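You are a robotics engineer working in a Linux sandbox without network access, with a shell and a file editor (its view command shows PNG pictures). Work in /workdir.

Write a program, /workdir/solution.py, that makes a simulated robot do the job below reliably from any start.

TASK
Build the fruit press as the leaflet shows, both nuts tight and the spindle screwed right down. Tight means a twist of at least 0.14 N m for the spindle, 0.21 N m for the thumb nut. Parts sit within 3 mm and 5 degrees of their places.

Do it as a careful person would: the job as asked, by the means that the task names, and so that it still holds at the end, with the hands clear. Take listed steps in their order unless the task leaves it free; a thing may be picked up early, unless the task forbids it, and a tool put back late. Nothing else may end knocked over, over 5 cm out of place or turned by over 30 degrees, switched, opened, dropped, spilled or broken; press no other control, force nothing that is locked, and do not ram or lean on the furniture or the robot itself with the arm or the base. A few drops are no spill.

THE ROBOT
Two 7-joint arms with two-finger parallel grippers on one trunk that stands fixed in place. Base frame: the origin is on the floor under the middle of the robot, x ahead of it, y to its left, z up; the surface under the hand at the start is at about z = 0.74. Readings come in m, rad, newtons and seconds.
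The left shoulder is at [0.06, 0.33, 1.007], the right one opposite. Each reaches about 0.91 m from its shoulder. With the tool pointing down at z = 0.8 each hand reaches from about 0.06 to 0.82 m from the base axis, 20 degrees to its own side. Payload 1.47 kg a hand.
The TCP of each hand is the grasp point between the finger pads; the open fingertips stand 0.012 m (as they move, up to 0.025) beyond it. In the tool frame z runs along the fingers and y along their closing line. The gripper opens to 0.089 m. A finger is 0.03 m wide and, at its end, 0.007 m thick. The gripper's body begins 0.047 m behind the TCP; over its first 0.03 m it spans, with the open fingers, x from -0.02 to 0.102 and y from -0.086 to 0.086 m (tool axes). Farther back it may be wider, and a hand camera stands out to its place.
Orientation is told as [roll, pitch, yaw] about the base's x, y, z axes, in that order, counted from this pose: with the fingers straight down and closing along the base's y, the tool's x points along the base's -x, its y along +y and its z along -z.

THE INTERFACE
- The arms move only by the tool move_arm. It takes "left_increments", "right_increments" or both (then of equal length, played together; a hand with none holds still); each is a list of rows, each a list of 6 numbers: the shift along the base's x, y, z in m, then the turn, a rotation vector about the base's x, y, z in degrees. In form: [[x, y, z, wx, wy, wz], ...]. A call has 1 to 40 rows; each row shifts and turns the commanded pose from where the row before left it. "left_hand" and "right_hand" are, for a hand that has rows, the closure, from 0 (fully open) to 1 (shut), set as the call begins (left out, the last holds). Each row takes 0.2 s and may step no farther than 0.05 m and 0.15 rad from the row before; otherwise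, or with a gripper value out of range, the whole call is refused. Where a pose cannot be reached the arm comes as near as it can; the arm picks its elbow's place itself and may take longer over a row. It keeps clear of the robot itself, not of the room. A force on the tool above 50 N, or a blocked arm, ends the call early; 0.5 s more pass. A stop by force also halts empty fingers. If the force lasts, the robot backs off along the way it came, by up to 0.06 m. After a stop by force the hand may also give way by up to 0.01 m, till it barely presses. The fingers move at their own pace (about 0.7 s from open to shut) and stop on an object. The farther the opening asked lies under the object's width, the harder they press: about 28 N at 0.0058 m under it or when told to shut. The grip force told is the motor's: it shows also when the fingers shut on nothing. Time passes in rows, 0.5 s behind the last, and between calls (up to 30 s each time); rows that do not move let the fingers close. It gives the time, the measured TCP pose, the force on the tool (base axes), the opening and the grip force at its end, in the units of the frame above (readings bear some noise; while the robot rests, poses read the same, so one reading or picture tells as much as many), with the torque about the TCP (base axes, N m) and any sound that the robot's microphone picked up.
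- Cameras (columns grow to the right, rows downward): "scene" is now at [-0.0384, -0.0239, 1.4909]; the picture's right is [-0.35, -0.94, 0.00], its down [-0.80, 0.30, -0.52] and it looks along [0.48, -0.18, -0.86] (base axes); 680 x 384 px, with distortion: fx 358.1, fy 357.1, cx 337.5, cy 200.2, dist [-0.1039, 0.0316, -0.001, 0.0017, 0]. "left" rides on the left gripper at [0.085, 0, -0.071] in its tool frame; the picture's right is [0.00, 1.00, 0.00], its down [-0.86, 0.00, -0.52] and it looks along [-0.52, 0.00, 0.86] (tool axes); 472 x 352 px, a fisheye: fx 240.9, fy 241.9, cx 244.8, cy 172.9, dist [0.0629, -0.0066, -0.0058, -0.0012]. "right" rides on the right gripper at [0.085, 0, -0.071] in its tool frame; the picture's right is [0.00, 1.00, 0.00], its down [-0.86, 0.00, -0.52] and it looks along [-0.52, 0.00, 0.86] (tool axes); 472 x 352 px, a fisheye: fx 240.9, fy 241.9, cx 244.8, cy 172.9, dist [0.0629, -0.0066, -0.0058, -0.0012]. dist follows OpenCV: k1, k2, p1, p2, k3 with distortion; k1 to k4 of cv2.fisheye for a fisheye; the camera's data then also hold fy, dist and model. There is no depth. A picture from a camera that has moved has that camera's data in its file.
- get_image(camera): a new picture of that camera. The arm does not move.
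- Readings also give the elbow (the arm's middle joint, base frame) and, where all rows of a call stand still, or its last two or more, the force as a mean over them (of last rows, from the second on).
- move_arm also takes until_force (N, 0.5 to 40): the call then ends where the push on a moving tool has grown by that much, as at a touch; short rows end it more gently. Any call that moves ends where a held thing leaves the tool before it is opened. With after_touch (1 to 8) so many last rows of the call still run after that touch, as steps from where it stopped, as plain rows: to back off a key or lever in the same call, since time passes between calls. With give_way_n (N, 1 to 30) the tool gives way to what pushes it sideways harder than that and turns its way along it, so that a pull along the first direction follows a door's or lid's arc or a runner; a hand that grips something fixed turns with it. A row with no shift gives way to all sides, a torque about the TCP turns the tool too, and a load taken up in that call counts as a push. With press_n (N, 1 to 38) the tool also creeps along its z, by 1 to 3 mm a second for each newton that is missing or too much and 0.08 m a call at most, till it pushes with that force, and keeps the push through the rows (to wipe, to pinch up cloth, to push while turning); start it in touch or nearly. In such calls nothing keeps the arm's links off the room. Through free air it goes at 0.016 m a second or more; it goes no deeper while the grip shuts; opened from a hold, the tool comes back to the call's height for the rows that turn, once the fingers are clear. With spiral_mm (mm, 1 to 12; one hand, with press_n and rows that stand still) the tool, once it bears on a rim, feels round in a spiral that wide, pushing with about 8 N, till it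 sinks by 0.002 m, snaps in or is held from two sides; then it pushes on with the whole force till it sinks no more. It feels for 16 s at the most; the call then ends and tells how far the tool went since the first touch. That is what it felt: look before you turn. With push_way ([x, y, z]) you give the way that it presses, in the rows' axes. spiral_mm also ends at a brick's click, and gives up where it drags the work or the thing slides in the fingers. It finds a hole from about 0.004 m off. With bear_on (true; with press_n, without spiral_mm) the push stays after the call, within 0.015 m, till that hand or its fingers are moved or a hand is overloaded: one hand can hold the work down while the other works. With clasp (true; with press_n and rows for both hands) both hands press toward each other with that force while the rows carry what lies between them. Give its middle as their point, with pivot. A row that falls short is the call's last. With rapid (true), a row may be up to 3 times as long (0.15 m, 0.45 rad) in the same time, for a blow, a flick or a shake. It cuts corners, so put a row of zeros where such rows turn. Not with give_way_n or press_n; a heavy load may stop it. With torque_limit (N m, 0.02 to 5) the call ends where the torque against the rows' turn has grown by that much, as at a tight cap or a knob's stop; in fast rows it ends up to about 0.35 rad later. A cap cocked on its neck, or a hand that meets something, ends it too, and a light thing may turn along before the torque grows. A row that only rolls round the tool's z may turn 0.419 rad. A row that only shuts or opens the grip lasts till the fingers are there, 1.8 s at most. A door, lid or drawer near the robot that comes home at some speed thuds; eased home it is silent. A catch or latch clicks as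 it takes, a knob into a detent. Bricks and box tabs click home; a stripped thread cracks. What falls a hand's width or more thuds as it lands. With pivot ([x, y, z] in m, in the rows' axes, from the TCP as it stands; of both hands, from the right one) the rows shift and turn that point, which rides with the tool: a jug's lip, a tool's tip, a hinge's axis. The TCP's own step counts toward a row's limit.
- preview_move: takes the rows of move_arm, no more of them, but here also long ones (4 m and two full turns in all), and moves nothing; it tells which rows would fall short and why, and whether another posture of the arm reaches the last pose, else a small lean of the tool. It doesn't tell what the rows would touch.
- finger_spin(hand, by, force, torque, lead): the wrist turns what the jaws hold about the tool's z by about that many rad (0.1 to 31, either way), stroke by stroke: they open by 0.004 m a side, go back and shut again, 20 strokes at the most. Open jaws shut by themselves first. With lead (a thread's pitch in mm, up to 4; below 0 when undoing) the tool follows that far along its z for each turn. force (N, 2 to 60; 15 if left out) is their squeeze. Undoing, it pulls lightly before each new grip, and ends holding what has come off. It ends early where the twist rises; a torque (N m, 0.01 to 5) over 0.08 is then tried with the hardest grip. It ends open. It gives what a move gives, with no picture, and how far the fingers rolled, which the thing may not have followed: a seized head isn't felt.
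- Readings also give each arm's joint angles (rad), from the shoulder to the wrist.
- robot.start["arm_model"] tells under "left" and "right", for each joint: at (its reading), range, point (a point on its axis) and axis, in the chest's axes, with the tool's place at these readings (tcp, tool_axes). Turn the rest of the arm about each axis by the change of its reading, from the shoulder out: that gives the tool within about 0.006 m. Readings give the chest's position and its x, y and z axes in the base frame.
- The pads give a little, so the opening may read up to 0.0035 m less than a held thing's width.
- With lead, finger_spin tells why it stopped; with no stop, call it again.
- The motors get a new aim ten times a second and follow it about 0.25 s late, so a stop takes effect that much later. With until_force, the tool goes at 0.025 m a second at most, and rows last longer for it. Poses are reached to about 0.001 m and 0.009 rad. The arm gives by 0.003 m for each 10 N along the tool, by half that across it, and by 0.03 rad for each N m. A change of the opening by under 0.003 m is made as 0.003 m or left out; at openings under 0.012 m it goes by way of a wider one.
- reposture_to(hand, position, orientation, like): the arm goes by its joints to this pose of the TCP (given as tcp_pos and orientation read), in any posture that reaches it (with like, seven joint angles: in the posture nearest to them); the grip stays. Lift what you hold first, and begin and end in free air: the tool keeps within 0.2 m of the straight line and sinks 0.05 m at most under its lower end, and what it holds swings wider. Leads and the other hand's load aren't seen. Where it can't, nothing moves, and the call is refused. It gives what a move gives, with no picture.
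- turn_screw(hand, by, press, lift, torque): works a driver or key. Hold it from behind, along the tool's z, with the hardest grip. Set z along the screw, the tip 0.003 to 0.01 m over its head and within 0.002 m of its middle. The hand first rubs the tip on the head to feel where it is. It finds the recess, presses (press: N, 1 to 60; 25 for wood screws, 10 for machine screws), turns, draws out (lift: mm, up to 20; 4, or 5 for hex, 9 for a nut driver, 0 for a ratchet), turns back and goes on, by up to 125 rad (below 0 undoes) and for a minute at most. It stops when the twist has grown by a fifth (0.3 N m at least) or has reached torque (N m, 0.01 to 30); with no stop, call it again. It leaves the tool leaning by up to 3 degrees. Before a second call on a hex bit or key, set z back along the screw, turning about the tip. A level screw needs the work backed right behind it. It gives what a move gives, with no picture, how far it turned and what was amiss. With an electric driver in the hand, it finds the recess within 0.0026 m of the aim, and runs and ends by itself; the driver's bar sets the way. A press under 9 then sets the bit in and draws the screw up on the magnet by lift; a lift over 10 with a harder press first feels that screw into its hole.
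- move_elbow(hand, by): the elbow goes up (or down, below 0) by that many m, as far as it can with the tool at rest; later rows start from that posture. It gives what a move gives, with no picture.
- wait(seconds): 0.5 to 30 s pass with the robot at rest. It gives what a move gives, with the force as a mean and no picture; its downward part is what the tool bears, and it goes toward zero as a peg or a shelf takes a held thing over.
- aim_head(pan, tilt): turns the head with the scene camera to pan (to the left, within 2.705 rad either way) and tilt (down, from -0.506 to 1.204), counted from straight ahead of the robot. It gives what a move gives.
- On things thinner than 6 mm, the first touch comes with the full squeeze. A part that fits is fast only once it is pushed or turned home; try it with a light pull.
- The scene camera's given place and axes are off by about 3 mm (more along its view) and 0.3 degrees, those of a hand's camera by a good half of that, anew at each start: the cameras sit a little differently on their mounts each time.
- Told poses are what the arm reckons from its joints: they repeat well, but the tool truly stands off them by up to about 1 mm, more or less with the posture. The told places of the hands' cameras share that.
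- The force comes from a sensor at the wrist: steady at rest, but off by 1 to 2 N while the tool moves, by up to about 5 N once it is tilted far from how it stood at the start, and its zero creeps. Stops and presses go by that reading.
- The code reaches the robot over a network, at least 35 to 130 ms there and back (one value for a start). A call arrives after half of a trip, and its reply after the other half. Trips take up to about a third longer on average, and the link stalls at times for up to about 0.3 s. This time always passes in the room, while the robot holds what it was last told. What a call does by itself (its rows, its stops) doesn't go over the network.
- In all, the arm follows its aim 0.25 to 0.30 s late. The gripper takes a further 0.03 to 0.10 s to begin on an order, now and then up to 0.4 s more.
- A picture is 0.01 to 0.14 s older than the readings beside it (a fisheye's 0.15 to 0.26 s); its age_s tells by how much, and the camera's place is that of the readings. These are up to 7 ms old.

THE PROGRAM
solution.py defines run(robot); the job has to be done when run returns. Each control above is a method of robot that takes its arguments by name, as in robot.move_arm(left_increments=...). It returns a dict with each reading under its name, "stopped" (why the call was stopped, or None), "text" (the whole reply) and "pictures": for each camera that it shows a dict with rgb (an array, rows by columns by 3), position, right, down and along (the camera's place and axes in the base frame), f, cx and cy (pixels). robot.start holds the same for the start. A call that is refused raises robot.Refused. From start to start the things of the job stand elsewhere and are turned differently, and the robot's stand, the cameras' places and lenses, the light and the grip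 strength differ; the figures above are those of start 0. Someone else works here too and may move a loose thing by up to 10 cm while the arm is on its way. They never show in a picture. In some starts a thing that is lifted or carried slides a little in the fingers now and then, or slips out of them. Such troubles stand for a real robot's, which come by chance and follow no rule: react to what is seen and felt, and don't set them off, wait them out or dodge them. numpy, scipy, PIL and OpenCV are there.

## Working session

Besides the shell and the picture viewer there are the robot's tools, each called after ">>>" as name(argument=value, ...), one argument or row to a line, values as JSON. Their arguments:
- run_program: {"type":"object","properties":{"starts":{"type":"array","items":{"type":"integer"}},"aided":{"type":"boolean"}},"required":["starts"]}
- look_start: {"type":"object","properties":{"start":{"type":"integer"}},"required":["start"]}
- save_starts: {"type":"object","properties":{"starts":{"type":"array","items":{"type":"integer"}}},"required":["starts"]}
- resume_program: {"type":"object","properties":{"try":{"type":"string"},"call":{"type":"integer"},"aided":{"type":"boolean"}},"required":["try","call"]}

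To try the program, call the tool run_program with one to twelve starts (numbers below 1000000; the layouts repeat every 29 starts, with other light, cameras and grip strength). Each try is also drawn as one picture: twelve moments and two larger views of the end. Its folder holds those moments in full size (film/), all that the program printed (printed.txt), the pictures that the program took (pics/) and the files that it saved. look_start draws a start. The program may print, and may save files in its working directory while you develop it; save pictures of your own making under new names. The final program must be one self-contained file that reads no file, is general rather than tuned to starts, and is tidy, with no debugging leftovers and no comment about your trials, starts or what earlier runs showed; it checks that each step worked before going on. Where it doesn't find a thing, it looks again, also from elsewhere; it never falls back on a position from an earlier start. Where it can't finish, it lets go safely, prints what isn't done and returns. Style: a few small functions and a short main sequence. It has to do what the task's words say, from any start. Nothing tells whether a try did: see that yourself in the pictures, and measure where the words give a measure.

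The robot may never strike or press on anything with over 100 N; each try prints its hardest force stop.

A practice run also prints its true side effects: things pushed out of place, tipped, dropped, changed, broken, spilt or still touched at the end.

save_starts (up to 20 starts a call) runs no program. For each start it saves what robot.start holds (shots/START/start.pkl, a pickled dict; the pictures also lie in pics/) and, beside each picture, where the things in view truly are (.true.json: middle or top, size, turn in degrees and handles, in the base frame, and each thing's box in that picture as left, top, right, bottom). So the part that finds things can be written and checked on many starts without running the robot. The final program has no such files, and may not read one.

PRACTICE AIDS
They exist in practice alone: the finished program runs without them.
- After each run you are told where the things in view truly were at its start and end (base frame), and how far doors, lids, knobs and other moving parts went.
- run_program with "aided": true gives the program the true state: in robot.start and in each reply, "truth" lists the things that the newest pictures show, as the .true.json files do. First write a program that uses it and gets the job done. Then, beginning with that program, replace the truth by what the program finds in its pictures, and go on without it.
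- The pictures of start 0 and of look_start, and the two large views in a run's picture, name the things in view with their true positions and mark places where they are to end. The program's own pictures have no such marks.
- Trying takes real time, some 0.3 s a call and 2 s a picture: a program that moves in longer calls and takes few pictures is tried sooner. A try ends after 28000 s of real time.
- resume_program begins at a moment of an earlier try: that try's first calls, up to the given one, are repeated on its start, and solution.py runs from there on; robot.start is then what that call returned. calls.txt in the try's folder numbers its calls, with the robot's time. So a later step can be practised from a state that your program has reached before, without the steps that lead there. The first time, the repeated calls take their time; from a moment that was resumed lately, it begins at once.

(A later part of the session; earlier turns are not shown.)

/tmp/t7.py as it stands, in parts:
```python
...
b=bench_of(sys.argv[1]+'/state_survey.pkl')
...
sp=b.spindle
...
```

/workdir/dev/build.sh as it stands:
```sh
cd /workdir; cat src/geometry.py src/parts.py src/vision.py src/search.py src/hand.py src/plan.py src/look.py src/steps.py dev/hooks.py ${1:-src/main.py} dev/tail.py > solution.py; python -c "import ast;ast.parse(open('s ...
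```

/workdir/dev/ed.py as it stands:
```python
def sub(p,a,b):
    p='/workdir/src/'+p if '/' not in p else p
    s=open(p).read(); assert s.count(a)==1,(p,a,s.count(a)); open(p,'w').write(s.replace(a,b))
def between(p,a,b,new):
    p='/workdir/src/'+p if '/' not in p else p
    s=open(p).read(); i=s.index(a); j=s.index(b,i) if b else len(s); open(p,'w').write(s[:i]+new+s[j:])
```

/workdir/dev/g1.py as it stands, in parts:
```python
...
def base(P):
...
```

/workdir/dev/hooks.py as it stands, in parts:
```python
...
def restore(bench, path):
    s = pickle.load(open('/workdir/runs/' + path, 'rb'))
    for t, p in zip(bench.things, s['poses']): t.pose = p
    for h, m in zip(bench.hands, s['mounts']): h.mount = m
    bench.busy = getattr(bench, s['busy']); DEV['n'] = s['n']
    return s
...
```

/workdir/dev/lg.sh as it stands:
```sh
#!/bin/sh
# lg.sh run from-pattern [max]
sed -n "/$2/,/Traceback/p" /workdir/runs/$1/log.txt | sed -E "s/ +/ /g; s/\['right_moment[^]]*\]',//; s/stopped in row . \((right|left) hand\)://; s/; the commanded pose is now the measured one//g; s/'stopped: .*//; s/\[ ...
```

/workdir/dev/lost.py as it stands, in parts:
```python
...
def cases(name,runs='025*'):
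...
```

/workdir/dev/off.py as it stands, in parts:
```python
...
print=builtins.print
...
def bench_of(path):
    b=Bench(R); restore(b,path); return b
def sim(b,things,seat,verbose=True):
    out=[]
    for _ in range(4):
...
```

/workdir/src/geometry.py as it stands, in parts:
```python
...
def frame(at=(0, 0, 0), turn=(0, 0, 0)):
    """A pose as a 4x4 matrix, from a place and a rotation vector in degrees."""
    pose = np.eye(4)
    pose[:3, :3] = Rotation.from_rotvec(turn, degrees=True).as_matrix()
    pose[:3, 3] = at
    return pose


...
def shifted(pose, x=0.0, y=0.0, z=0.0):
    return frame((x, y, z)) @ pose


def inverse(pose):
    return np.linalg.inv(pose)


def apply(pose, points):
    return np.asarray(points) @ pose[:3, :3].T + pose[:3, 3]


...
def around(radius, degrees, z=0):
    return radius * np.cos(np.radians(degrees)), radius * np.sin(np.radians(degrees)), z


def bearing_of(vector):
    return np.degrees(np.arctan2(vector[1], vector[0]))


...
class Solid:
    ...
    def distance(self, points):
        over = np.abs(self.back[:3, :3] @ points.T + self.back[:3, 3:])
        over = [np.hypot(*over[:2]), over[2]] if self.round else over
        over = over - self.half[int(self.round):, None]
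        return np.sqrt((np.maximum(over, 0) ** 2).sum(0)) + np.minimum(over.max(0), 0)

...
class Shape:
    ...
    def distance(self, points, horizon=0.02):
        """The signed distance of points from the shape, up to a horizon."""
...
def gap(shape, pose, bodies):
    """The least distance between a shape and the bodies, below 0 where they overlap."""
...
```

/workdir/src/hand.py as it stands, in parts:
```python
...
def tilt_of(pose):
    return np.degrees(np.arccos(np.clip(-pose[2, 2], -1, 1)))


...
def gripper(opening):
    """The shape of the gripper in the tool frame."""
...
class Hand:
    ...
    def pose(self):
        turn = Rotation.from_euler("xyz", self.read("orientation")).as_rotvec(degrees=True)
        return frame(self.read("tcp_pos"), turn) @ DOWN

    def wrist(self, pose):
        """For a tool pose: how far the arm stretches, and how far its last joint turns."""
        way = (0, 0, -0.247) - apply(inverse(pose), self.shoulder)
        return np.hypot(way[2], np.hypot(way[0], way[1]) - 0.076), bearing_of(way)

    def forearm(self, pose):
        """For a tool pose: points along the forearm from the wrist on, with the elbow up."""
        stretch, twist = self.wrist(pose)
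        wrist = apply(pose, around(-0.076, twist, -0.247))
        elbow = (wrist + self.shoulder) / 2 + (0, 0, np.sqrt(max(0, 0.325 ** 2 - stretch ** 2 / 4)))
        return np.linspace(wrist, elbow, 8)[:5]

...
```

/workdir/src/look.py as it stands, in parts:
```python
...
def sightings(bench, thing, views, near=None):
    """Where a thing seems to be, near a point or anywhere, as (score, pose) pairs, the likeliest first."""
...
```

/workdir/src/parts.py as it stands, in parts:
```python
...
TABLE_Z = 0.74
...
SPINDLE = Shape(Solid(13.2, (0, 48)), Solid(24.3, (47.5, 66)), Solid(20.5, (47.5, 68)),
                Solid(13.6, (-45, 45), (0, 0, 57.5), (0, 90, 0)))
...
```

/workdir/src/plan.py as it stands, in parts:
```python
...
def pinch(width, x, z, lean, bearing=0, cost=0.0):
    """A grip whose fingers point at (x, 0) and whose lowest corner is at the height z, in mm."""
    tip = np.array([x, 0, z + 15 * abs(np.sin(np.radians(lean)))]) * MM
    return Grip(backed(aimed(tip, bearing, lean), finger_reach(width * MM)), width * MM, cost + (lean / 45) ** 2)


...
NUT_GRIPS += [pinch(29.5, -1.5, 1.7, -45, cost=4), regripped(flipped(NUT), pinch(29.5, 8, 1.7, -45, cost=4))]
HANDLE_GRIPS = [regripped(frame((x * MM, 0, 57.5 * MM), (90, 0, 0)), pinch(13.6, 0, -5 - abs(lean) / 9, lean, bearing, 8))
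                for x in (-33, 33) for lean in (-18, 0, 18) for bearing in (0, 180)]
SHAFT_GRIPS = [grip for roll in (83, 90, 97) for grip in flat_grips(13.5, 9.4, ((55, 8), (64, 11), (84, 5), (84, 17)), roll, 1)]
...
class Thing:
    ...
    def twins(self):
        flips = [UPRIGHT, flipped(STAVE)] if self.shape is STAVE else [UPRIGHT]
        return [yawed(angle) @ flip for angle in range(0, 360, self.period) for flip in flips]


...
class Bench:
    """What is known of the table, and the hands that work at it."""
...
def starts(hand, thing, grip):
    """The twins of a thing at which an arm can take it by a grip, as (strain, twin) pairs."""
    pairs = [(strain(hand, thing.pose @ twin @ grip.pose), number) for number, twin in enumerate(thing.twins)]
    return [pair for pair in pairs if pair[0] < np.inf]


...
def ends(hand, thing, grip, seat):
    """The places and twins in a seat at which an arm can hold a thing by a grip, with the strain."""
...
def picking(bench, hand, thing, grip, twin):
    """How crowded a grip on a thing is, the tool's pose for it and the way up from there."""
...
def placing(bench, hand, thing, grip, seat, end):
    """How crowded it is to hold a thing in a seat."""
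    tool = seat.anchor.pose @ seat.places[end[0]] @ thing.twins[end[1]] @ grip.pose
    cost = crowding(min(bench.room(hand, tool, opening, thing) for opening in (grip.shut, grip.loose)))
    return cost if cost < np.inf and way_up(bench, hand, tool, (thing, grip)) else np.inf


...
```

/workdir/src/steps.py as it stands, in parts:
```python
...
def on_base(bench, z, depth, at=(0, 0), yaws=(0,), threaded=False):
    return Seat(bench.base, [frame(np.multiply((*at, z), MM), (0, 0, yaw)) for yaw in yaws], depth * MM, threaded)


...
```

```bash
cd /workdir; sh dev/lg.sh 026_start26 "SAVED thumb_nut" 70 220 | tail -50; cat dev/top.py | head -40; ls runs/026_start26/v | head -20
```

```text
 584 1060s sits thumb nut 0.84 [0.93 0.33 0.49] [0.11 -0.66 0.01]
 584 1060s SAVED thumb_nut
 590 1070s axis 0.72 [0.1 99.96 207.86]
 594 1077s gripped 0.42 29.60 [0.3 1.4 0.6]
 595 1138s spun 30 -157.22 201.40 None  'fingers rolled: 19.373', 'strokes: 7']
 597 1140s sits thumb nut 0.64 [-1.45 -0.41 1.78] [0.84 -0.98 0.01]
 606 1155s gripped 0.60 29.60 [2.6 1.1 0.5]
 607 1228s spun 30 -105.35 198.70 None  'fingers rolled: 19.46', 'strokes: 8']
 609 1229s sits thumb nut 0.77 [-0.37 -0.1 0.42] [0.53 -0.02 -0.02]
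 613 1238s gripped 0.47 30.00 [2.7 1.6 0.9]
 614 1250s spun 30 45.34 198.80 the twist at the wrist rose to the torque asked for  'fingers rolled: 0.017', 'strokes: 2', 
 616 1251s sits thumb nut 0.81 [0.21 1.01 0.74] [-0.1 0.04 0.01]
 618 1255s found spindle 0.66+0.73 [352.11 -469.77 750.79] t88 0.66+0.70 [352.08 -469.71 750.31] t88
 624 1268s found spindle 0.66+0.63 [352.14 -470.17 749.93] t89 0.65+0.62 [352.25 -470.22 749.56] t89
 624 1268s PLAN spindle table [614.69 -428.64 746.44] r x33 z58 lean0 c6.0 tw-59/9 st0.25
 628 1285s hover spindle 0.63 [-0.54 0.15 -0.94] [-0.78 0.7 -0.03]
 634 1293s gripped 0.64 13.70 [-0.3 0.8 1.1]
 641 1303s in hand spindle 0.58 foot [-6.07 3.45 2.8] [2.37 4.21 -0.28] 
 649 1315s in hand spindle 0.57 foot [-1.09 1.86 -0.98] [1.53 0.71 -0.46] 
 657 1326s in hand spindle 0.56 foot [0.18 -0.32 0.59] [-0.3 -0.06 0.42] 
 665 1338s in hand spindle 0.55 foot [-0.31 0.68 -0.25] [0.47 -0.12 -0.19] 
 673 1349s in hand spindle 0.59 foot [-0.11 -0.22 0.12] [-0.46 0.06 -0.01] 
 681 1360s in hand spindle 0.56 foot [-0.07 -0.36 0.01] [-0.27 0. 0.37] 
spindle: it does not go in
 694 1393s lies at spindle 0.51 [-2.89 -15.36 -1.18] [0.18 4.59 -4.02]
 694 1393s PLAN spindle base [0. 0. 198.] r x0 z11 lean-64 c3.0 tw85/-81 st0.48
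 700 1405s hover spindle 0.36 [-0.6 -0.39 0.77] [0.04 0.68 -0.26]
 705 1411s gripped 11.31 0.00 [-0.5 0.9 0.6]
spindle: the grip has failed
 709 1417s found spindle 0.67+0.73 [619.18 -411.36 748.69] t82 0.68+0.71 [618.99 -411.44 749.25] t83
 715 1431s found spindle 0.71+0.74 [619.08 -411.1 749.12] t85 0.69+0.71 [619.2 -411.11 748.96] t85
 715 1431s PLAN spindle table [655.48 -330.17 746.44] r x33 z58 lean0 c6.0 tw2/139 st0.41
 719 1450s hover spindle 0.60 [-0.02 -0.52 0.03] [-0.04 -1.35 -0.22]
spindle:  the arm was blocked (hand on something outside)
 722 1454s found spindle 0.73+0.76 [619.12 -411.33 749.77] t82 0.72+0.76 [619.24 -411.27 749.31] t82
 728 1468s found spindle 0.70+0.73 [619.42 -411.03 748.71] t84 0.67+0.71 [619.47 -411.07 748.76] t84
 728 1468s PLAN spindle table [655.48 -330.17 746.44] r x33 z58 lean0 c6.0 tw3/139 st0.41
 734 1488s hover spindle 0.61 [-0.87 -0.63 -1.02] [0.3 -1.39 -0.33]
spindle:  the arm was blocked (forearm on something outside)
 737 1492s found spindle 0.74+0.76 [618.99 -411.13 749.64] t82 0.73+0.74 [618.91 -411.16 749.68] t82
 743 1506s found spindle 0.72+0.74 [619.1 -411.02 748.16] t84 0.68+0.72 [619.11 -411.01 748.19] t84
 743 1506s PLAN spindle table [655.48 -330.17 746.44] r x33 z58 lean0 c6.0 tw3/139 st0.41
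 747 1525s hover spindle 0.63 [0.22 -0.27 1.29] [-0.91 0.39 -0.4]
spindle:  the arm was blocked (hand on something outside)
 751 1530s found spindle 0.70+0.74 [618.5 -411.31 750.23] t82 0.70+0.63 [621.78 -411.79 751.25] t82
 757 1544s found spindle 0.72+0.75 [619.06 -410.99 749.1] t84 0.69+0.73 [619.19 -411. 748.94] t84
 757 1544s PLAN spindle table [655.48 -330.17 746.44] r x-33 z58 lean0 c6.0 tw2/136 st0.50
 761 1562s hover spindle 0.65 [-0.84 -0.36 -0.7] [0.15 -1.51 -0.44]
spindle: there is no way to grip it
Stopped at the step 'spindle': there is no way to grip it. Not done: spindle.
import sys; sys.path.insert(0,'/workdir/dev')
from fits import *
ims=[]
for r in sys.argv[2:]:
    s=pickle.load(open(rundir(r)+'/state_survey.pkl','rb')); base=s['poses'][1]
    ns=sorted(int(os.path.basename(f)[:-4]) for f in glob.glob(rundir(r)+'/v/*.pkl'))[:12]
    grid=table_grid((0.0,-1.2),(1.25,0.8),0.005); acc=0; tot=1e-9
    for n in ns:
        v=getview(r,n); px=v.project(grid); way=v.pose[:3,3]-grid
        w=v.sample(px,v.clear())*(way[...,2]/np.linalg.norm(way,axis=-1))**8
        acc=acc+w[...,None]*v.sample(px,v.image); tot=tot+w
    im=np.clip(acc/tot[...,None]*1.3,0,255).astype(np.uint8)[::-1,::-1,::-1].copy()
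    P=lambda x,y:(int((0.8-y)/0.005),int((1.25-x)/0.005))
    for y in (-1.0,-0.5,0,0.5): cv2.line(im,P(0,y),P(0.05,y),(255,255,0))
    cv2.line(im,P(0,base[1,3]-0.72),P(1.25,base[1,3]-0.72),(0,0,255)); cv2.circle(im,P(0.24,-0.68),3,(0,255,0),-1); cv2.circle(im,P(0.24,0.68),3,(0,255,0),-1)
    cv2.putText(im,'%s %.2f %.2f %.0f'%(r[-7:],base[0,3],base[1,3],yaw(base)),(3,14),0,0.5,(0,255,255),1); ims.append(im)
mont(ims,int(sys.argv[1]))
10.pkl
100.pkl
1000.pkl
1002.pkl
1006.pkl
1008.pkl
1010.pkl
1012.pkl
1014.pkl
1016.pkl
1017.pkl
1019.pkl
1021.pkl
1023.pkl
1025.pkl
1027.pkl
1029.pkl
1031.pkl
1033.pkl
1035.pkl
```

View /workdir/runs/026_start26/film.png

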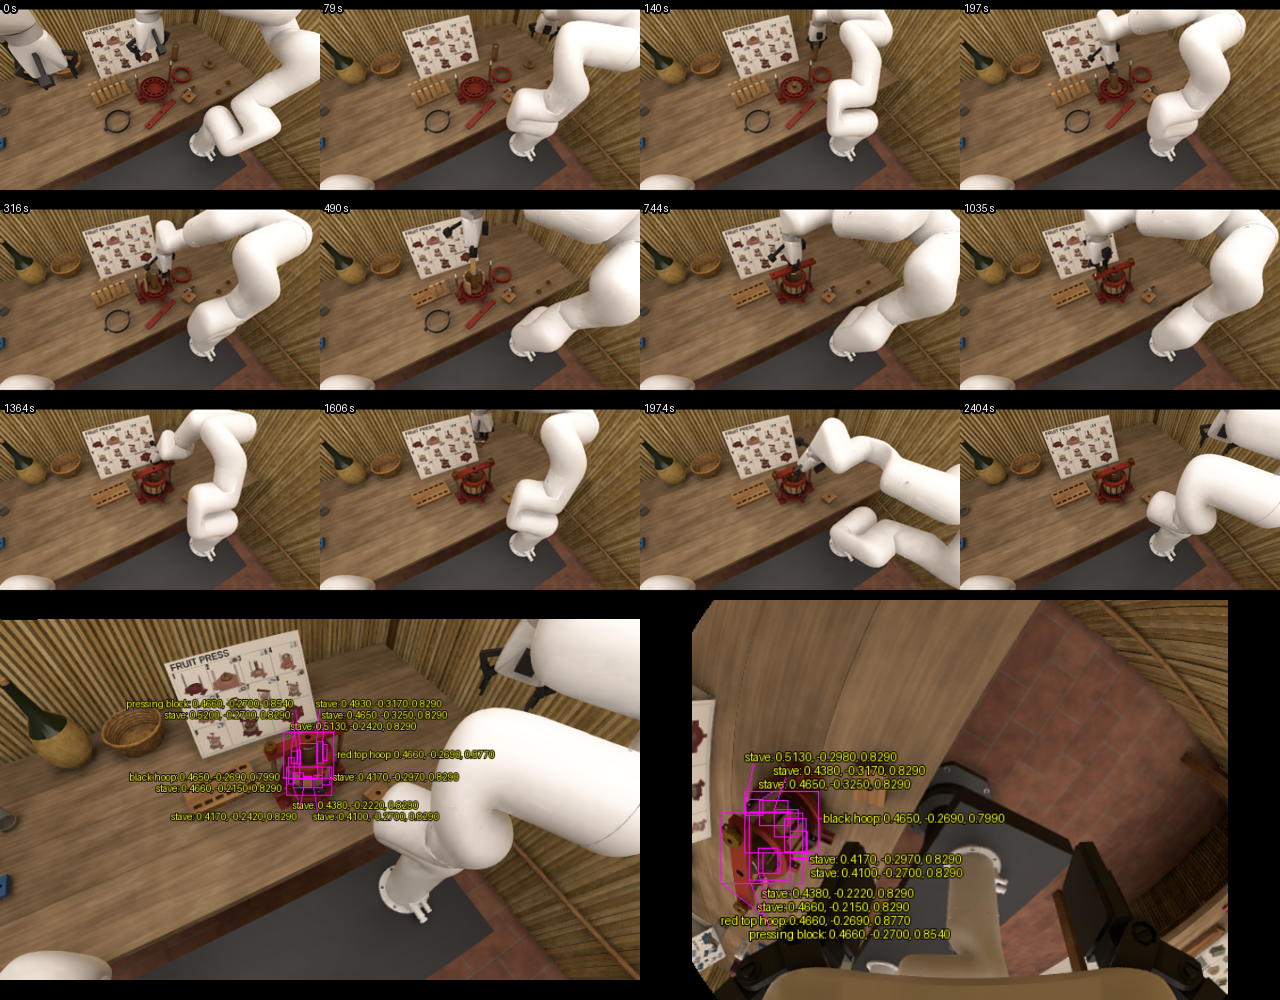

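```bash
cd /workdir; cat >> /tmp/t7.py <<'EOF'
print('----')
h=b.right
for i in (31,36,33):
    g=sp.grips[i]; tool=sp.pose@g.pose
    for tw in sp.twins:
        tool=sp.pose@tw@g.pose
        if tool[2,2]>0: continue
        for o in (g.shut-.003,g.width+.008,g.wide):
            print(i,round(o,3),[(t.name,round(1000*gap(gripper(o),tool,[(t.shape,t.pose)]),1)) for t in b.things if t is not sp and gap(gripper(o),tool,[(t.shape,t.pose)])<0.01], 'low',1000*(apply(tool,gripper(o).points)[:,2].min()-.74))
import matplotlib; matplotlib.use('Agg'); import matplotlib.pyplot as plt
plt.figure(figsize=(8,8))
for t in b.things[1:]:
    p=apply(t.pose,t.shape.points); plt.plot(-p[:,1],p[:,0],'.',ms=1)
p=apply(sp.pose@sp.grips[31].pose,gripper(.028).points); plt.plot(-p[:,1],p[:,0],'k.',ms=1)
plt.axis('equal'); plt.savefig('/tmp/p.png')
EOF
cd /tmp; python -u /tmp/t7.py 026_start26 | sed -n '/----/,$p'; grep -i holder /workdir/runs/026_start26/printed.txt | head
```

```text
----
31 0.011 [] low 0.06190932179928055
31 0.022 [] low -0.26660734655914453
31 0.028 [] low -0.2223474008636872
36 0.011 [] low 0.06190932179928055
36 0.022 [] low -0.26660734655914453
36 0.028 [] low -0.2223474008636872
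33 0.011 [] low -1.2918731841204956
33 0.022 [] low -1.6214813844064313
33 0.028 [] low -1.5745824932440478Traceback (most recent call last):
  File "/tmp/t7.py", line 28, in <module>
    import matplotlib; matplotlib.use('Agg'); import matplotlib.pyplot as plt
    ^^^^^^^^^^^^^^^^^
ModuleNotFoundError: No module named 'matplotlib'
```

```bash
cd /workdir; python - <<'EOF'
import sys; sys.path.insert(0,'dev')
from ed import *
sub('src/plan.py',"""pinch(13.6, 0, -5 - abs(lean) / 9, lean, bearing, 8))
                for x in (-33, 33) for lean in (-18, 0, 18) for bearing in (0, 180)]""","""pinch(13.6, 0, z, lean, bearing, 13 + max(z, -5)))
                for x in (-33, 33) for lean, z in ((0, -5), (0, -3), (-18, -7), (18, -7)) for bearing in (0, 180)]""")
sub('dev/off.py',"b=Bench(R); restore(b,path); return b","""b=Bench(R); restore(b,path)
    sp=b.spindle; sp.pose=shifted(sp.pose,z=max(0,TABLE_Z-apply(sp.pose,SPINDLE.points)[:,2].min()))
    return b""")
EOF
sh dev/build.sh
cat > /tmp/t8.py <<'EOF'
import sys; sys.path.insert(0,'/workdir/dev')
from off import *
def built(r):
    b=bench_of(r+'/state_survey.pkl')
    b.plate.pose=b.base.pose@frame((0,0,.034)); b.block.pose=b.base.pose@frame((0,0,.048))
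    for s,a in zip(b.staves,range(0,360,30)): s.pose=b.base.pose@frame(around(.055,a,.034),(0,0,a+90))
    b.black_hoop.pose=b.base.pose@frame((0,0,.05)); b.red_hoop.pose=b.base.pose@frame((0,0,.126)); b.bar.pose=b.base.pose@frame((0,0,.184),(0,0,90))
    b.nuts[0].pose=b.base.pose@frame((0,-.1,.2)); b.nuts[1].pose=b.base.pose@frame((0,.1,.2)); b.busy=b.right
    return b
if __name__=='__main__':
  for r in sys.argv[1:]:
    b=built(r); sp=b.spindle
    print(r,sp.pose[:3,3],'az %.0f'%bearing_of(sp.pose[:3,2]),'t%.0f'%(180-tilt_of(sp.pose)),'base',b.base.pose[:2,3],' || '.join(sim(b,[sp],on_base(b,198,2,yaws=range(0,180,20)))[1]))
EOF
cd /tmp; export OMP_NUM_THREADS=1; (python -u t8.py 019_start0 023_start{1,2,5,6} 026_start{3,4,7,8,21,22,23,24,25} > a.txt &  python -u t8.py 026_start{26,27,28} 024_start{9..20} > b.txt; wait); cat a.txt b.txt
```

```text
019_start0 [ 0.23 -0.33  0.75] az -20 t84 base [ 0.41 -0.12] r x0 z11 lean-64 c3.0 tw-12/78 st0.21 w14 1.1s
023_start1 [ 0.26 -0.38  0.75] az 94 t88 base [ 0.41 -0.17] r x-33 z58 lean0 c8.2 tw4/-79 st0.17 w14 ->table [ 0.41 -0.37] 5.8s || r x0 z8 lean-55 c2.5 tw6/74 st0.43 w14 0.7s
023_start2 [ 0.31 -0.25  0.75] az 23 t87 base [ 0.47 -0.12] r x-1 z5 lean-84 c4.5 tw10/37 st0.23 w14 ->table [ 0.58 -0.26] 8.0s || r x0 z8 lean-55 c2.5 tw33/70 st0.58 w14 0.9s
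023_start5 [ 0.31 -0.35  0.75] az 91 t87 base [ 0.46 -0.12] r x-33 z58 lean0 c8.2 tw-4/-90 st0.23 w14 ->table [ 0.53 -0.29] 9.0s || r x0 z8 lean-55 c2.5 tw-3/69 st0.56 w14 1.0s
023_start6 [ 0.34 -0.52  0.75] az 171 t88 base [ 0.41 -0.27] r x-33 z57 lean-0 c8.0 tw-57/42 st0.23 w14 ->table [ 0.52 -0.33] 8.3s || r x0 z8 lean-55 c2.5 tw-37/84 st0.51 w14 0.9s
026_start3 [ 0.36 -0.41  0.75] az 129 t1 base [ 0.52 -0.17] r x0 z47 lean0 c0.0 tw76/1 st0.24 w24 0.1s
026_start4 [ 0.3  -0.55  0.74] az 130 t0 base [ 0.41 -0.27] r x0 z47 lean0 c0.0 tw44/-10 st0.25 w24 0.0s
026_start7 [ 0.37 -0.38  0.75] az 1 t88 base [ 0.41 -0.12] r x0 z8 lean-55 c2.5 tw13/68 st0.42 w14 0.8s
026_start8 [ 0.51 -0.34  0.75] az -131 t88 base [ 0.51 -0.17] r x-0 z8 lean-55 c2.5 tw-108/42 st0.32 w14 0.9s
026_start21 [ 0.29 -0.46  0.75] az 46 t91 base [ 0.42 -0.12] r x-0 z8 lean-55 c2.5 tw43/-69 st0.26 w14 0.8s
026_start22 [ 0.52 -0.44  0.75] az 83 t86 base [ 0.57 -0.22] r x33 z58 lean0 c8.2 tw1/-33 st0.52 w14 ->table [ 0.65 -0.43] 7.5s || r x-0 z11 lean-64 c3.0 tw49/13 st0.60 w14 1.7s
026_start23 [ 0.25 -0.45  0.75] az 180 t1 base [ 0.42 -0.22] r x0 z47 lean0 c0.0 tw-47/2 st0.16 w24 0.0s
026_start24 [ 0.37 -0.44  0.75] az -52 t89 base [ 0.46 -0.12] r x-0 z8 lean-55 c2.5 tw-25/-60 st0.42 w14 1.4s
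026_start25 [ 0.3  -0.39  0.75] az 147 t2 base [ 0.42 -0.17] r x0 z47 lean0 c0.0 tw-70/-4 st0.17 w24 0.0s
026_start26 [ 0.32 -0.48  0.75] az 11 t87 base [ 0.46 -0.27] r x33 z58 lean0 c8.0 tw-47/-38 st0.30 w14 ->table [ 0.57 -0.41] 7.7s || r x0 z8 lean-55 c2.5 tw46/70 st0.55 w14 0.9s
026_start27 [ 0.3  -0.48  0.74] az 137 t1 base [ 0.42 -0.27] r x0 z47 lean0 c0.0 tw-48/-9 st0.21 w24 0.1s
026_start28 [ 0.29 -0.53  0.75] az 92 t84 base [ 0.42 -0.22] r x-33 z58 lean0 c8.2 tw38/-42 st0.23 w14 ->table [ 0.53 -0.36] 8.1s || r x0 z8 lean-55 c2.5 tw41/-78 st0.51 w14 0.9s
024_start9 [ 0.3  -0.22  0.75] az -28 t86 base [ 0.42 -0.12] r x0 z17 lean-84 c4.5 tw-40/-62 st0.19 w14 ->table [ 0.53 -0.18] 8.3s || r x0 z8 lean-55 c2.5 tw-52/68 st0.50 w14 1.0s
024_start10 [ 0.39 -0.26  0.75] az -134 t91 base [ 0.47 -0.17] r x-0 z8 lean-55 c2.5 tw-108/63 st0.16 w14 0.6s
024_start11 [ 0.4  -0.36  0.75] az 117 t88 base [ 0.47 -0.17] r x-0 z11 lean-64 c3.0 tw99/-73 st0.24 w14 6.3s
024_start12 [ 0.32 -0.34  0.75] az 30 t87 base [ 0.42 -0.17] r x-1 z17 lean-84 c4.5 tw34/3 st0.24 w14 ->table [ 0.48 -0.35] 7.5s || r x0 z8 lean-55 c2.5 tw2/73 st0.51 w14 0.9s
024_start13 [ 0.37 -0.39  0.75] az -80 t85 base [ 0.46 -0.12] r x-0 z8 lean-55 c2.5 tw-49/-59 st0.33 w14 1.1s
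024_start14 [ 0.51 -0.42  0.75] az 103 t1 base [ 0.62 -0.17] r x0 z47 lean0 c0.0 tw-66/5 st0.39 w24 0.0s
024_start15 [ 0.33 -0.49  0.75] az 178 t90 base [ 0.47 -0.22] r x0 z11 lean-64 c3.0 tw-123/75 st0.16 w14 0.8s
024_start16 [ 0.44 -0.48  0.75] az -77 t86 base [ 0.46 -0.27] r x-33 z57 lean-0 c8.0 tw34/43 st0.41 w14 ->table [ 0.57 -0.33] 9.1s || r x0 z8 lean-55 c2.5 tw-38/70 st0.56 w14 1.1s
024_start17 [ 0.52 -0.33  0.74] az -100 t1 base [ 0.62 -0.17] r x0 z47 lean0 c0.0 tw5/4 st0.38 w24 0.1s
024_start18 [ 0.31 -0.49  0.75] az 39 t89 base [ 0.52 -0.17] r x0 z11 lean-64 c3.0 tw54/61 st0.30 w14 1.2s
024_start19 [ 0.32 -0.28  0.75] az -40 t85 base [ 0.46 -0.12] r x0 z8 lean-55 c2.5 tw-35/70 st0.31 w14 1.2s
024_start20 [ 0.31 -0.32  0.74] az 139 t2 base [ 0.42 -0.12] r x0 z47 lean0 c0.0 tw47/10 st0.17 w24 0.1s
```

```bash
cd /workdir; for r in 023_start1 023_start2 023_start5 023_start6 024_start9 024_start12 024_start16 026_start22 026_start28; do echo == $r; grep -E "spindle" runs/$r/log.txt | grep -vE "found|sits" | cut -c1-130 | head -8; done
```

```text
== 023_start1
 650  1312s PLAN spindle table [ 484.   -421.66  746.44] r x-33 z58 lean0 c6.0 tw5/54 st0.18
 654  1330s hover spindle 0.74 [-0.3   0.76 -0.06] [-2.15 -1.99 -0.35]
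 667  1346s in hand spindle 0.57 foot [ 0.6  -1.51  0.92] [ 0.27 -0.48  0.61] 
 674  1355s PLAN spindle base [  0.   0. 198.] r x0 z11 lean64 c3.0 tw-44/42 st0.26
 678  1363s hover spindle 0.53 [0.41 1.46 0.91] [-1.17 -1.41  0.72]
 690  1381s in hand spindle 0.55 foot [ 1.4  -3.46 -1.17] [-9.99 -1.45 -1.61] 
spindle: the spindle is not as it was left
    mount_spindle(bench)
== 023_start2
 810  1479s PLAN spindle table [ 616.05 -308.97  746.44] r x33 z58 lean0 c5.0 tw-85/-5 st0.24
 814  1497s hover spindle 0.62 [ 0.39 -0.33  1.03] [1.44 2.15 0.59]
 825  1512s in hand spindle 0.60 foot [ 0.22 -0.17 -1.32] [0.76 0.08 0.53] 
 832  1521s PLAN spindle base [  0.   0. 198.] r x0 z11 lean-64 c3.0 tw74/71 st0.47
 838  1532s hover spindle 0.64 [-1.49 -1.28 -0.11] [-0.95 -1.47  0.04]
 848  1548s in hand spindle 0.80 foot [ 1.25 -2.23  0.11] [-2.92 -0.23  2.35] 
 859  1564s SAVED spindle
== 023_start5
 642  1232s PLAN spindle table [ 534.67 -369.96  746.44] r x-33 z58 lean0 c5.0 tw-7/53 st0.15
 646  1250s hover spindle 0.71 [-0.62 -0.52  0.93] [-0.92 -1.24 -0.26]
 659  1265s in hand spindle 0.63 foot [ 1.26 -2.56  0.96] [-1.1   0.3  -1.63] 
 669  1277s PLAN spindle table [413.89  53.15 746.44] r x33 z58 lean0 c5.0 tw48/-49 st0.37
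 673  1304s hover spindle 0.67 [-1.16 -0.56 -0.68] [ 0.68 -0.64  0.28]
 686  1320s in hand spindle 0.64 foot [-0.48 -1.8   0.63] [-0.67  0.66  2.01] 
 693  1329s PLAN spindle base [  0.   0. 198.] r x0 z11 lean-64 c3.0 tw34/71 st0.53
 697  1337s hover spindle 0.77 [-1.96 -0.23 -0.02] [-1.16 -2.94  0.02]
== 023_start6
== 024_start9
== 024_start12
 626  1268s PLAN spindle table [ 486.39 -421.95  746.44] r x33 z58 lean0 c6.0 tw-48/47 st0.30
 630  1283s hover spindle 0.71 [ 0.2   0.18 -1.18] [-0.8  -0.47  0.04]
spindle: stopped in row 7 (right hand): the held thing left the tool; the commanded pose is now the measured one
 642  1303s lies at spindle 0.26 [20.14  9.02 -0.96] [ 1.64  1.6  -0.65]
 650  1321s PLAN spindle table [ 525.6  -438.85  746.44] r x33 z58 lean0 c5.0 tw-53/9 st0.28
 654  1342s hover spindle 0.66 [0.04 0.28 1.79] [-1.96  0.13 -0.29]
 664  1355s in hand spindle 0.62 foot [-0.06 -0.27 -1.15] [-0.79  0.08 -0.72] 
spindle: stopped in row 6 (right hand): the held thing left the tool; the commanded pose is now the measured one
== 024_start16
    mount_spindle(bench)
  File "solution.py", line 1186, in mount_spindle
    mount(bench, bench.spindle, on_base(bench, 198, 2, yaws=range(0, 180, 20), threaded=True))
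<run_path>.Trouble: there is no way to grip the spindle
== 026_start22
Stopped at the step 'staves': there is no way to grip it. Not done: staves, black hoop, red hoop, crossbar, first thumb nut, secon
== 026_start28
 610  1185s PLAN spindle table [ 266.47 -378.32  746.44] r x-33 z58 lean0 c6.0 tw38/5 st0.22
 614  1199s hover spindle 0.76 [-0.11  0.55 -0.9 ] [-0.22 -0.82 -0.12]
 627  1214s in hand spindle 0.45 foot [-0.52  2.15 -0.44] [0.25 0.09 2.05] 
 637  1228s PLAN spindle table [ 566.47 -378.32  746.44] r x-33 z58 lean0 c6.0 tw5/2 st0.14
 641  1238s hover spindle 0.64 [ 1.1  -0.26 -3.27] [1.33 0.03 0.74]
 652  1253s in hand spindle 0.33 foot [ 0.71 -2.2  -0.25] [-1.63 -0.87 -0.48] 
 658  1260s in hand spindle 0.33 foot [ 1.4  -1.89 -0.13] [-1.04 -0.8  -0.74] 
 664  1266s in hand spindle 0.34 foot [ 1.63 -2.14 -0.04] [-1.17 -0.98 -0.92] 
```

```bash
cd /tmp; cat > t9.py <<'EOF'
from t8 import *
for r in sys.argv[1:]:
    b=built(r); sp=b.spindle; seat=on_base(b,198,2,yaws=range(0,180,20)); h=b.right
    print(r)
    for i,g in enumerate(sp.grips):
      for c,tw in starts(h,sp,g):
        tool=sp.pose@sp.twins[tw]@g.pose
        e=[placing(b,h,sp,g,seat,en) for _,en in ends(h,sp,g,seat)]
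        if not e or min(e)==np.inf: continue
        fa=h.forearm(tool)
        arm=min((round(1000*(t.shape.distance(apply(inverse(t.pose),fa),0.08).min()-0.055),1),t.name) for t in b.things if t is not sp)
        gr=min((round(1000*gap(gripper(g.wide),tool,[(t.shape,t.pose)]),1),t.name) for t in b.things if t is not sp)
        print('  ',i,'strain %.1f'%c,'arm',arm,'grip',gr,'low %.1f'%(1000*(apply(tool,gripper(g.wide).points)[:,2].min()-.74)),'tilt %.0f st %.2f tw %.0f'%(tilt_of(tool),*h.wrist(tool)),picking(b,h,sp,g,tw)[0])
EOF
python -u t9.py 023_start1 023_start2 023_start5 024_start9 024_start12
```

```text
023_start1
   5 strain 1.1 arm (np.float64(25.0), 'base') grip (np.float64(-11.5), 'holder') low 3.7 tilt 33 st 0.15 tw 62 inf
   6 strain 1.2 arm (np.float64(25.0), 'base') grip (np.float64(-11.6), 'holder') low 3.9 tilt 24 st 0.13 tw 70 inf
   9 strain 0.8 arm (np.float64(25.0), 'base') grip (np.float64(-14.5), 'holder') low 2.2 tilt 34 st 0.17 tw 68 inf
   10 strain 0.9 arm (np.float64(25.0), 'base') grip (np.float64(-14.6), 'holder') low 2.4 tilt 25 st 0.16 tw 75 inf
   17 strain 1.3 arm (np.float64(25.0), 'base') grip (np.float64(-11.5), 'holder') low 3.7 tilt 33 st 0.15 tw -118 inf
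   18 strain 1.3 arm (np.float64(25.0), 'base') grip (np.float64(-11.6), 'holder') low 3.9 tilt 24 st 0.13 tw -110 inf
   21 strain 1.0 arm (np.float64(25.0), 'base') grip (np.float64(-14.5), 'holder') low 2.2 tilt 34 st 0.17 tw -112 inf
   22 strain 1.0 arm (np.float64(25.0), 'base') grip (np.float64(-14.6), 'holder') low 2.4 tilt 25 st 0.16 tw -105 inf
023_start2
   1 strain 0.1 arm (np.float64(25.0), 'base') grip (np.float64(-28.0), 'crossbar') low 1.8 tilt 33 st 0.37 tw -1 inf
   2 strain 0.1 arm (np.float64(25.0), 'base') grip (np.float64(-12.7), 'black hoop') low 2.1 tilt 24 st 0.33 tw -2 inf
   5 strain 0.1 arm (np.float64(25.0), 'base') grip (np.float64(-34.9), 'crossbar') low 3.7 tilt 32 st 0.37 tw 3 inf
   6 strain 0.1 arm (np.float64(25.0), 'base') grip (np.float64(-11.5), 'black hoop') low 3.9 tilt 23 st 0.33 tw 4 inf
   9 strain 0.1 arm (np.float64(18.3), 'thumb nut') grip (np.float64(-40.7), 'thumb nut') low 1.4 tilt 33 st 0.37 tw 8 inf
   10 strain 0.1 arm (np.float64(25.0), 'base') grip (np.float64(-21.2), 'thumb nut') low 1.7 tilt 25 st 0.33 tw 9 inf
023_start5
   1 strain 0.6 arm (np.float64(25.0), 'base') grip (np.float64(-10.4), 'holder') low 1.6 tilt 33 st 0.19 tw 56 inf
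   2 strain 0.8 arm (np.float64(25.0), 'base') grip (np.float64(-10.2), 'holder') low 1.9 tilt 24 st 0.17 tw 63 inf
   5 strain 0.4 arm (np.float64(25.0), 'base') grip (np.float64(-10.9), 'holder') low 3.8 tilt 32 st 0.22 tw 62 inf
   6 strain 0.5 arm (np.float64(25.0), 'base') grip (np.float64(-10.9), 'holder') low 4.1 tilt 23 st 0.20 tw 68 inf
   9 strain 0.2 arm (np.float64(25.0), 'base') grip (np.float64(-11.6), 'holder') low 1.6 tilt 33 st 0.24 tw 68 inf
   10 strain 0.2 arm (np.float64(25.0), 'base') grip (np.float64(-11.9), 'holder') low 1.9 tilt 24 st 0.23 tw 73 inf
   13 strain 0.8 arm (np.float64(25.0), 'base') grip (np.float64(-10.4), 'holder') low 1.6 tilt 33 st 0.19 tw -124 inf
   14 strain 0.9 arm (np.float64(25.0), 'base') grip (np.float64(-10.2), 'holder') low 1.9 tilt 24 st 0.17 tw -117 inf
   17 strain 0.5 arm (np.float64(25.0), 'base') grip (np.float64(-10.9), 'holder') low 3.8 tilt 32 st 0.22 tw -118 inf
   18 strain 0.6 arm (np.float64(25.0), 'base') grip (np.float64(-10.9), 'holder') low 4.1 tilt 23 st 0.20 tw -112 inf
   21 strain 0.3 arm (np.float64(25.0), 'base') grip (np.float64(-11.6), 'holder') low 1.6 tilt 33 st 0.24 tw -112 inf
   22 strain 0.3 arm (np.float64(25.0), 'base') grip (np.float64(-11.9), 'holder') low 1.9 tilt 24 st 0.23 tw -107 inf
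024_start9
   1 strain 0.1 arm (np.float64(25.0), 'base') grip (np.float64(-7.9), 'base') low 3.3 tilt 31 st 0.31 tw -36 inf
   2 strain 0.1 arm (np.float64(25.0), 'base') grip (np.float64(-9.7), 'crossbar') low 3.7 tilt 22 st 0.28 tw -38 inf
   5 strain 0.1 arm (np.float64(25.0), 'base') grip (np.float64(-5.3), 'base') low 1.0 tilt 32 st 0.30 tw -30 inf
   6 strain 0.1 arm (np.float64(25.0), 'base') grip (np.float64(2.5), 'base') low 1.5 tilt 23 st 0.26 tw -32 inf
   9 strain 0.1 arm (np.float64(25.0), 'base') grip (np.float64(4.8), 'base') low -1.0 tilt 34 st 0.29 tw -24 inf
   10 strain 0.1 arm (np.float64(25.0), 'base') grip (np.float64(11.4), 'base') low -0.6 tilt 26 st 0.25 tw -25 inf
   13 strain 0.5 arm (np.float64(25.0), 'base') grip (np.float64(-7.9), 'base') low 3.3 tilt 31 st 0.31 tw 144 inf
   14 strain 0.4 arm (np.float64(25.0), 'base') grip (np.float64(-9.7), 'crossbar') low 3.7 tilt 22 st 0.28 tw 142 inf
   17 strain 0.6 arm (np.float64(25.0), 'base') grip (np.float64(-5.3), 'base') low 1.0 tilt 32 st 0.30 tw 150 inf
   18 strain 0.5 arm (np.float64(25.0), 'base') grip (np.float64(2.5), 'base') low 1.5 tilt 23 st 0.26 tw 148 inf
   22 strain 0.6 arm (np.float64(25.0), 'base') grip (np.float64(11.4), 'base') low -0.6 tilt 26 st 0.25 tw 155 inf
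024_start12
   1 strain 0.1 arm (np.float64(10.0), 'thumb nut') grip (np.float64(-38.4), 'crossbar') low 1.9 tilt 33 st 0.33 tw 18 inf
   2 strain 0.1 arm (np.float64(25.0), 'base') grip (np.float64(-40.0), 'thumb nut') low 2.2 tilt 24 st 0.30 tw 19 inf
   5 strain 0.1 arm (np.float64(7.7), 'thumb nut') grip (np.float64(-36.2), 'crossbar') low 3.4 tilt 32 st 0.34 tw 24 inf
   6 strain 0.1 arm (np.float64(25.0), 'base') grip (np.float64(-34.8), 'thumb nut') low 3.7 tilt 23 st 0.31 tw 24 inf
   9 strain 0.1 arm (np.float64(8.3), 'thumb nut') grip (np.float64(-24.7), 'crossbar') low 1.2 tilt 33 st 0.35 tw 29 inf
   10 strain 0.1 arm (np.float64(25.0), 'base') grip (np.float64(-14.1), 'crossbar') low 1.5 tilt 24 st 0.32 tw 30 inf
   21 strain 0.6 arm (np.float64(8.3), 'thumb nut') grip (np.float64(-24.7), 'crossbar') low 1.2 tilt 33 st 0.35 tw -151 inf
   22 strain 0.6 arm (np.float64(25.0), 'base') grip (np.float64(-14.1), 'crossbar') low 1.5 tilt 24 st 0.32 tw -150 inf
```

```bash
cat /tmp/t6.py; cd /tmp; export OMP_NUM_THREADS=1; (timeout 500 python -u t6.py stave 0 > a.txt 2>&1 & timeout 500 python -u t6.py stave 1 > b.txt 2>&1; wait); cut -c1-260 a.txt b.txt
```

```text
import sys; sys.path.insert(0,'/workdir/dev')
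from lost import *
def d(p):
    g=p.grip.pose; tip=apply(g,(0,0,finger_reach(p.grip.width)))*1000
    return '%s:w%.0f,z%.0f,l%.0f>%s'%(p.hand.side[0],p.grip.width*1000,tip[2],tilt_of(g),p.seat.anchor.name[0]+('%.0f'%(180-tilt_of(p.goal)) if p.seat.anchor.name=='table' else ''))
def sim(b,th,seat):
    out=[]; t0=time.time()
    for _ in range(4):
        try: p=next_leg(b,[th],seat)
        except Trouble: out.append('NONE'); break
        out.append(d(p)); th.pose=p.goal
        if p.seat is seat: break
    return ' '.join(out)+' %.0fs'%(time.time()-t0)
name,part=sys.argv[1],int(sys.argv[2])
for i,(tag,b,th,V,s,new) in enumerate(cases(name)):
    if i%2!=part: continue
    if name=='stave' and th.pose is None and all(t['tilt']<2 and t['centre'][2]<0.803 for t in new): continue
    f=sightings(b,th,V,s['near']); sc,pose=f[0]; e,a,t=judge(th,pose,new); th.pose=pose
    if name=='stave':
        b.plate.pose=b.base.pose@frame((0,0,.034)); b.block.pose=b.base.pose@frame((0,0,.048)); seat=on_base(b,34,16,around(55,180)[:2],[270])
        seen={(k['tilt'],round(k['centre'][2]*1000-740)) for k in new}
        if e<4 and t['tilt']<14 and t['centre'][2]<0.803: print(tag[5:],'pocket %.2f t%d'%(sc,t['tilt'])); continue
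    else: seat={'block':on_base(b,48,28),'nut':on_base(b,208,6,(0,100),threaded=True)}[name]
    if name=='nut': b.bar.pose=b.base.pose@frame((0,0,.184),(0,0,90))
    print(tag[5:],'%.2f t%.0f z%.0f err %.0f/%.0f'%(sc,180-tilt_of(pose),(pose@th.middle)[2,3]*1000-740,e,a),'next',[('%.2f t%.0f'%(x,180-tilt_of(p))) for x,p in f[1:2]][0],sim(b,th,seat),flush=True)
21:4 1.74 t77 z23 err 2/0 next 1.72 t77 l:w12,z54,l70>t90 r:w12,z92,l55>t0 l:w22,z87,l0>b 63s
21:6 1.68 t79 z24 err 2/2 next 1.68 t77 l:w12,z54,l70>t90 r:w12,z92,l55>t0 l:w22,z87,l0>b 62s
21:8 1.67 t77 z22 err 3/0 next 1.60 t94 l:w12,z54,l70>t90 l:w12,z92,l55>t0 l:w22,z91,l15>b 59s
22:3 1.73 t90 z25 err 2/0 next 1.69 t98 r:w22,z92,l55>b 0s
22:5 1.73 t90 z7 err 3/0 next 1.71 t90 l:w22,z91,l45>b 0s
23:3 1.60 t73 z21 err 2/0 next 1.59 t106 NONE 15s
23:6 1.65 t0 z73 err 3/0 next 1.54 t73 l:w22,z87,l0>b 1s
23:8 1.80 t90 z6 err 3/0 next 1.73 t90 l:w22,z91,l45>t0 l:w22,z91,l15>b 5s
24:3 1.72 t89 z12 err 3/1 next 1.71 t91 r:w12,z91,l45>t0 l:w22,z87,l0>b 5s
24:5 1.72 t91 z12 err 3/1 next 1.71 t91 NONE 14s
21:3 1.78 t77 z23 err 2/0 next 1.75 t77 l:w12,z54,l70>t90 r:w12,z92,l55>t0 l:w22,z87,l0>b 63s
21:5 1.74 t77 z23 err 3/0 next 1.67 t77 l:w12,z54,l70>t90 r:w12,z92,l55>t0 l:w22,z87,l0>b 63s
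21:7 1.74 t77 z23 err 3/0 next 1.74 t77 l:w12,z54,l70>t90 r:w12,z92,l55>t0 l:w22,z87,l0>b 60s
22:2 1.77 t98 z23 err 3/1 next 1.74 t99 r:w12,z55,l90>t90 r:w12,z91,l45>t0 r:w22,z87,l0>b 15s
22:4 1.73 t90 z6 err 2/0 next 1.72 t90 NONE 11s
23:5 1.64 t73 z21 err 2/0 next 1.63 t106 NONE 16s
23:7 1.69 t89 z7 err 2/1 next 1.69 t88 r:w22,z92,l55>t0 l:w22,z91,l15>b 4s
24:4 1.64 t90 z12 err 5/0 next 1.63 t90 NONE 16s
24:6 1.73 t90 z12 err 3/0 next 1.73 t90 NONE 14s
```

```bash
cd /tmp; cat /workdir/dev/lost.py; cat > t10.py <<'EOF'
import sys; sys.path.insert(0,'/workdir/dev')
from lost import *
import pickle
out={}
for i,(tag,b,th,V,s,new) in enumerate(cases('stave')):
    if tag[5:] not in ('23:3','24:5','22:4','24:4','21:4','22:2','23:8'): continue
    f=sightings(b,th,V,s['near']); sc,pose=f[0]; th.pose=pose
    b.plate.pose=b.base.pose@frame((0,0,.034)); b.block.pose=b.base.pose@frame((0,0,.048))
    out[tag[5:]]=([t.pose for t in b.things],b.things.index(th))
pickle.dump(out,open('/tmp/fallen.pkl','wb'))
EOF
python -u t10.py
```

```text
import sys; sys.path.insert(0,'/workdir/dev')
from fits import *
def log(*a): pass
def desc(p): return ''
class R: start={}
def cases(name,runs='025*'):
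    for d in sorted(glob.glob('/workdir/runs/'+runs)):
        for f in sorted(glob.glob(d+'/state_drop*.pkl'),key=lambda f:int(f.split('drop')[1][:-4])):
            s=pickle.load(open(f,'rb')); b=Bench(R)
            for t,p in zip(b.things,s['poses']): t.pose=p
            th=b.things[s['index']]
            if name not in th.name: continue
            run=os.path.basename(d); V=[getview(run,n) for n in s['views']]
            T={}
            for n in s['views']:
                for t in pickle.load(open(f'{d}/v/{n}.pkl','rb'))['truth']:
                    if name in t['name'] and all(np.linalg.norm(np.subtract(c,t['centre']))>0.003 for c in T): T[tuple(t['centre'])]=t
            known=[(t.pose@t.middle)[:3,3] for t in b.things if t.pose is not None and t.name==th.name]
            new=[t for c,t in T.items() if all(np.linalg.norm(np.array(c)-k)>0.005 for k in known)]
            yield run[4:]+':'+f.split('drop')[1][:-4],b,th,V,s,new
def fold(t): return min(t,180-t)
def judge(th,pose,new):
    c=(pose@th.middle)[:3,3]; tl=180-tilt_of(pose)
    if not new: return 999,0,None
    t=min(new,key=lambda t:np.linalg.norm(c-t['centre']))
    return np.linalg.norm(c-t['centre'])*1000,abs(fold(tl)-fold(t.get('tilt',0))),t
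```

```bash
cd /tmp; cat > t11.py <<'EOF'
import sys; sys.path.insert(0,'/workdir/dev')
from off import *
import pickle
from collections import Counter
D=pickle.load(open('/tmp/fallen.pkl','rb'))
def load(k):
    b=Bench(R)
    for t,p in zip(b.things,D[k][0]): t.pose=p
    return b,b.things[D[k][1]]
def draw(b,th,extra=()):
    im=np.full((420,420,3),255,np.uint8); c=(th.pose@th.middle)[:3,3]
    for t in b.things[1:]:
        if t.pose is None: continue
        for p in apply(t.pose,t.shape.points):
            cv2.circle(im,(int(210-(p[1]-c[1])*1000),int(210-(p[0]-c[0])*1000)),1,(0,0,255) if t is th else (int(min(255,(p[2]-.74)*2000)),100,0),-1)
    return im
if __name__=='__main__':
  ims=[]
  for k in D:
    b,th=load(k); ims.append(draw(b,th)); cv2.putText(ims[-1],k,(5,20),0,0.7,(0,0,0),2)
    print(k,(th.pose@th.middle)[:3,3],th.pose[:3,2],th.pose[:3,0])
    for h in b.hands:
      for i,g in enumerate(th.grips):
        for c,tw in starts(h,th,g):
            tool=th.pose@th.twins[tw]@g.pose
            r=picking(b,h,th,g,tw)[0]
            if r<np.inf and k in ('23:3','24:5','22:4','24:4'): print('   ',h.side,i,'w%.0f'%(g.width*1000),'l%.0f'%tilt_of(g.pose),'%.1f %.1f'%(c,r))
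  ims+= [ims[0]*0]*(8-len(ims))
  cv2.imwrite('/tmp/p.png',np.vstack([np.hstack(ims[:4]),np.hstack(ims[4:])]))
EOF
python -u t11.py
```

```text
21:4 [0.58 0.17 0.76] [-0.89 -0.4   0.23] [0.25 0.01 0.97]
22:2 [ 0.6  -0.06  0.76] [-0.21 -0.97 -0.15] [-0.04 -0.14  0.99]
22:4 [0.54 0.05 0.75] [-0.78 -0.62  0.  ] [ 0.62 -0.78  0.  ]
    left 61 w22 l70 0.1 0.1
    left 64 w22 l90 0.1 0.0
23:3 [0.63 0.02 0.76] [-0.94 -0.16  0.29] [ 0.15 -0.99 -0.05]
23:8 [ 0.36 -0.02  0.75] [0.76 0.65 0.  ] [-0.65  0.76  0.  ]
24:4 [ 0.57 -0.07  0.75] [ 0.45 -0.89  0.01] [0.21 0.11 0.97]
24:5 [0.47 0.13 0.75] [ 0.33 -0.94 -0.02] [ 0.01 -0.01  1.  ]
```

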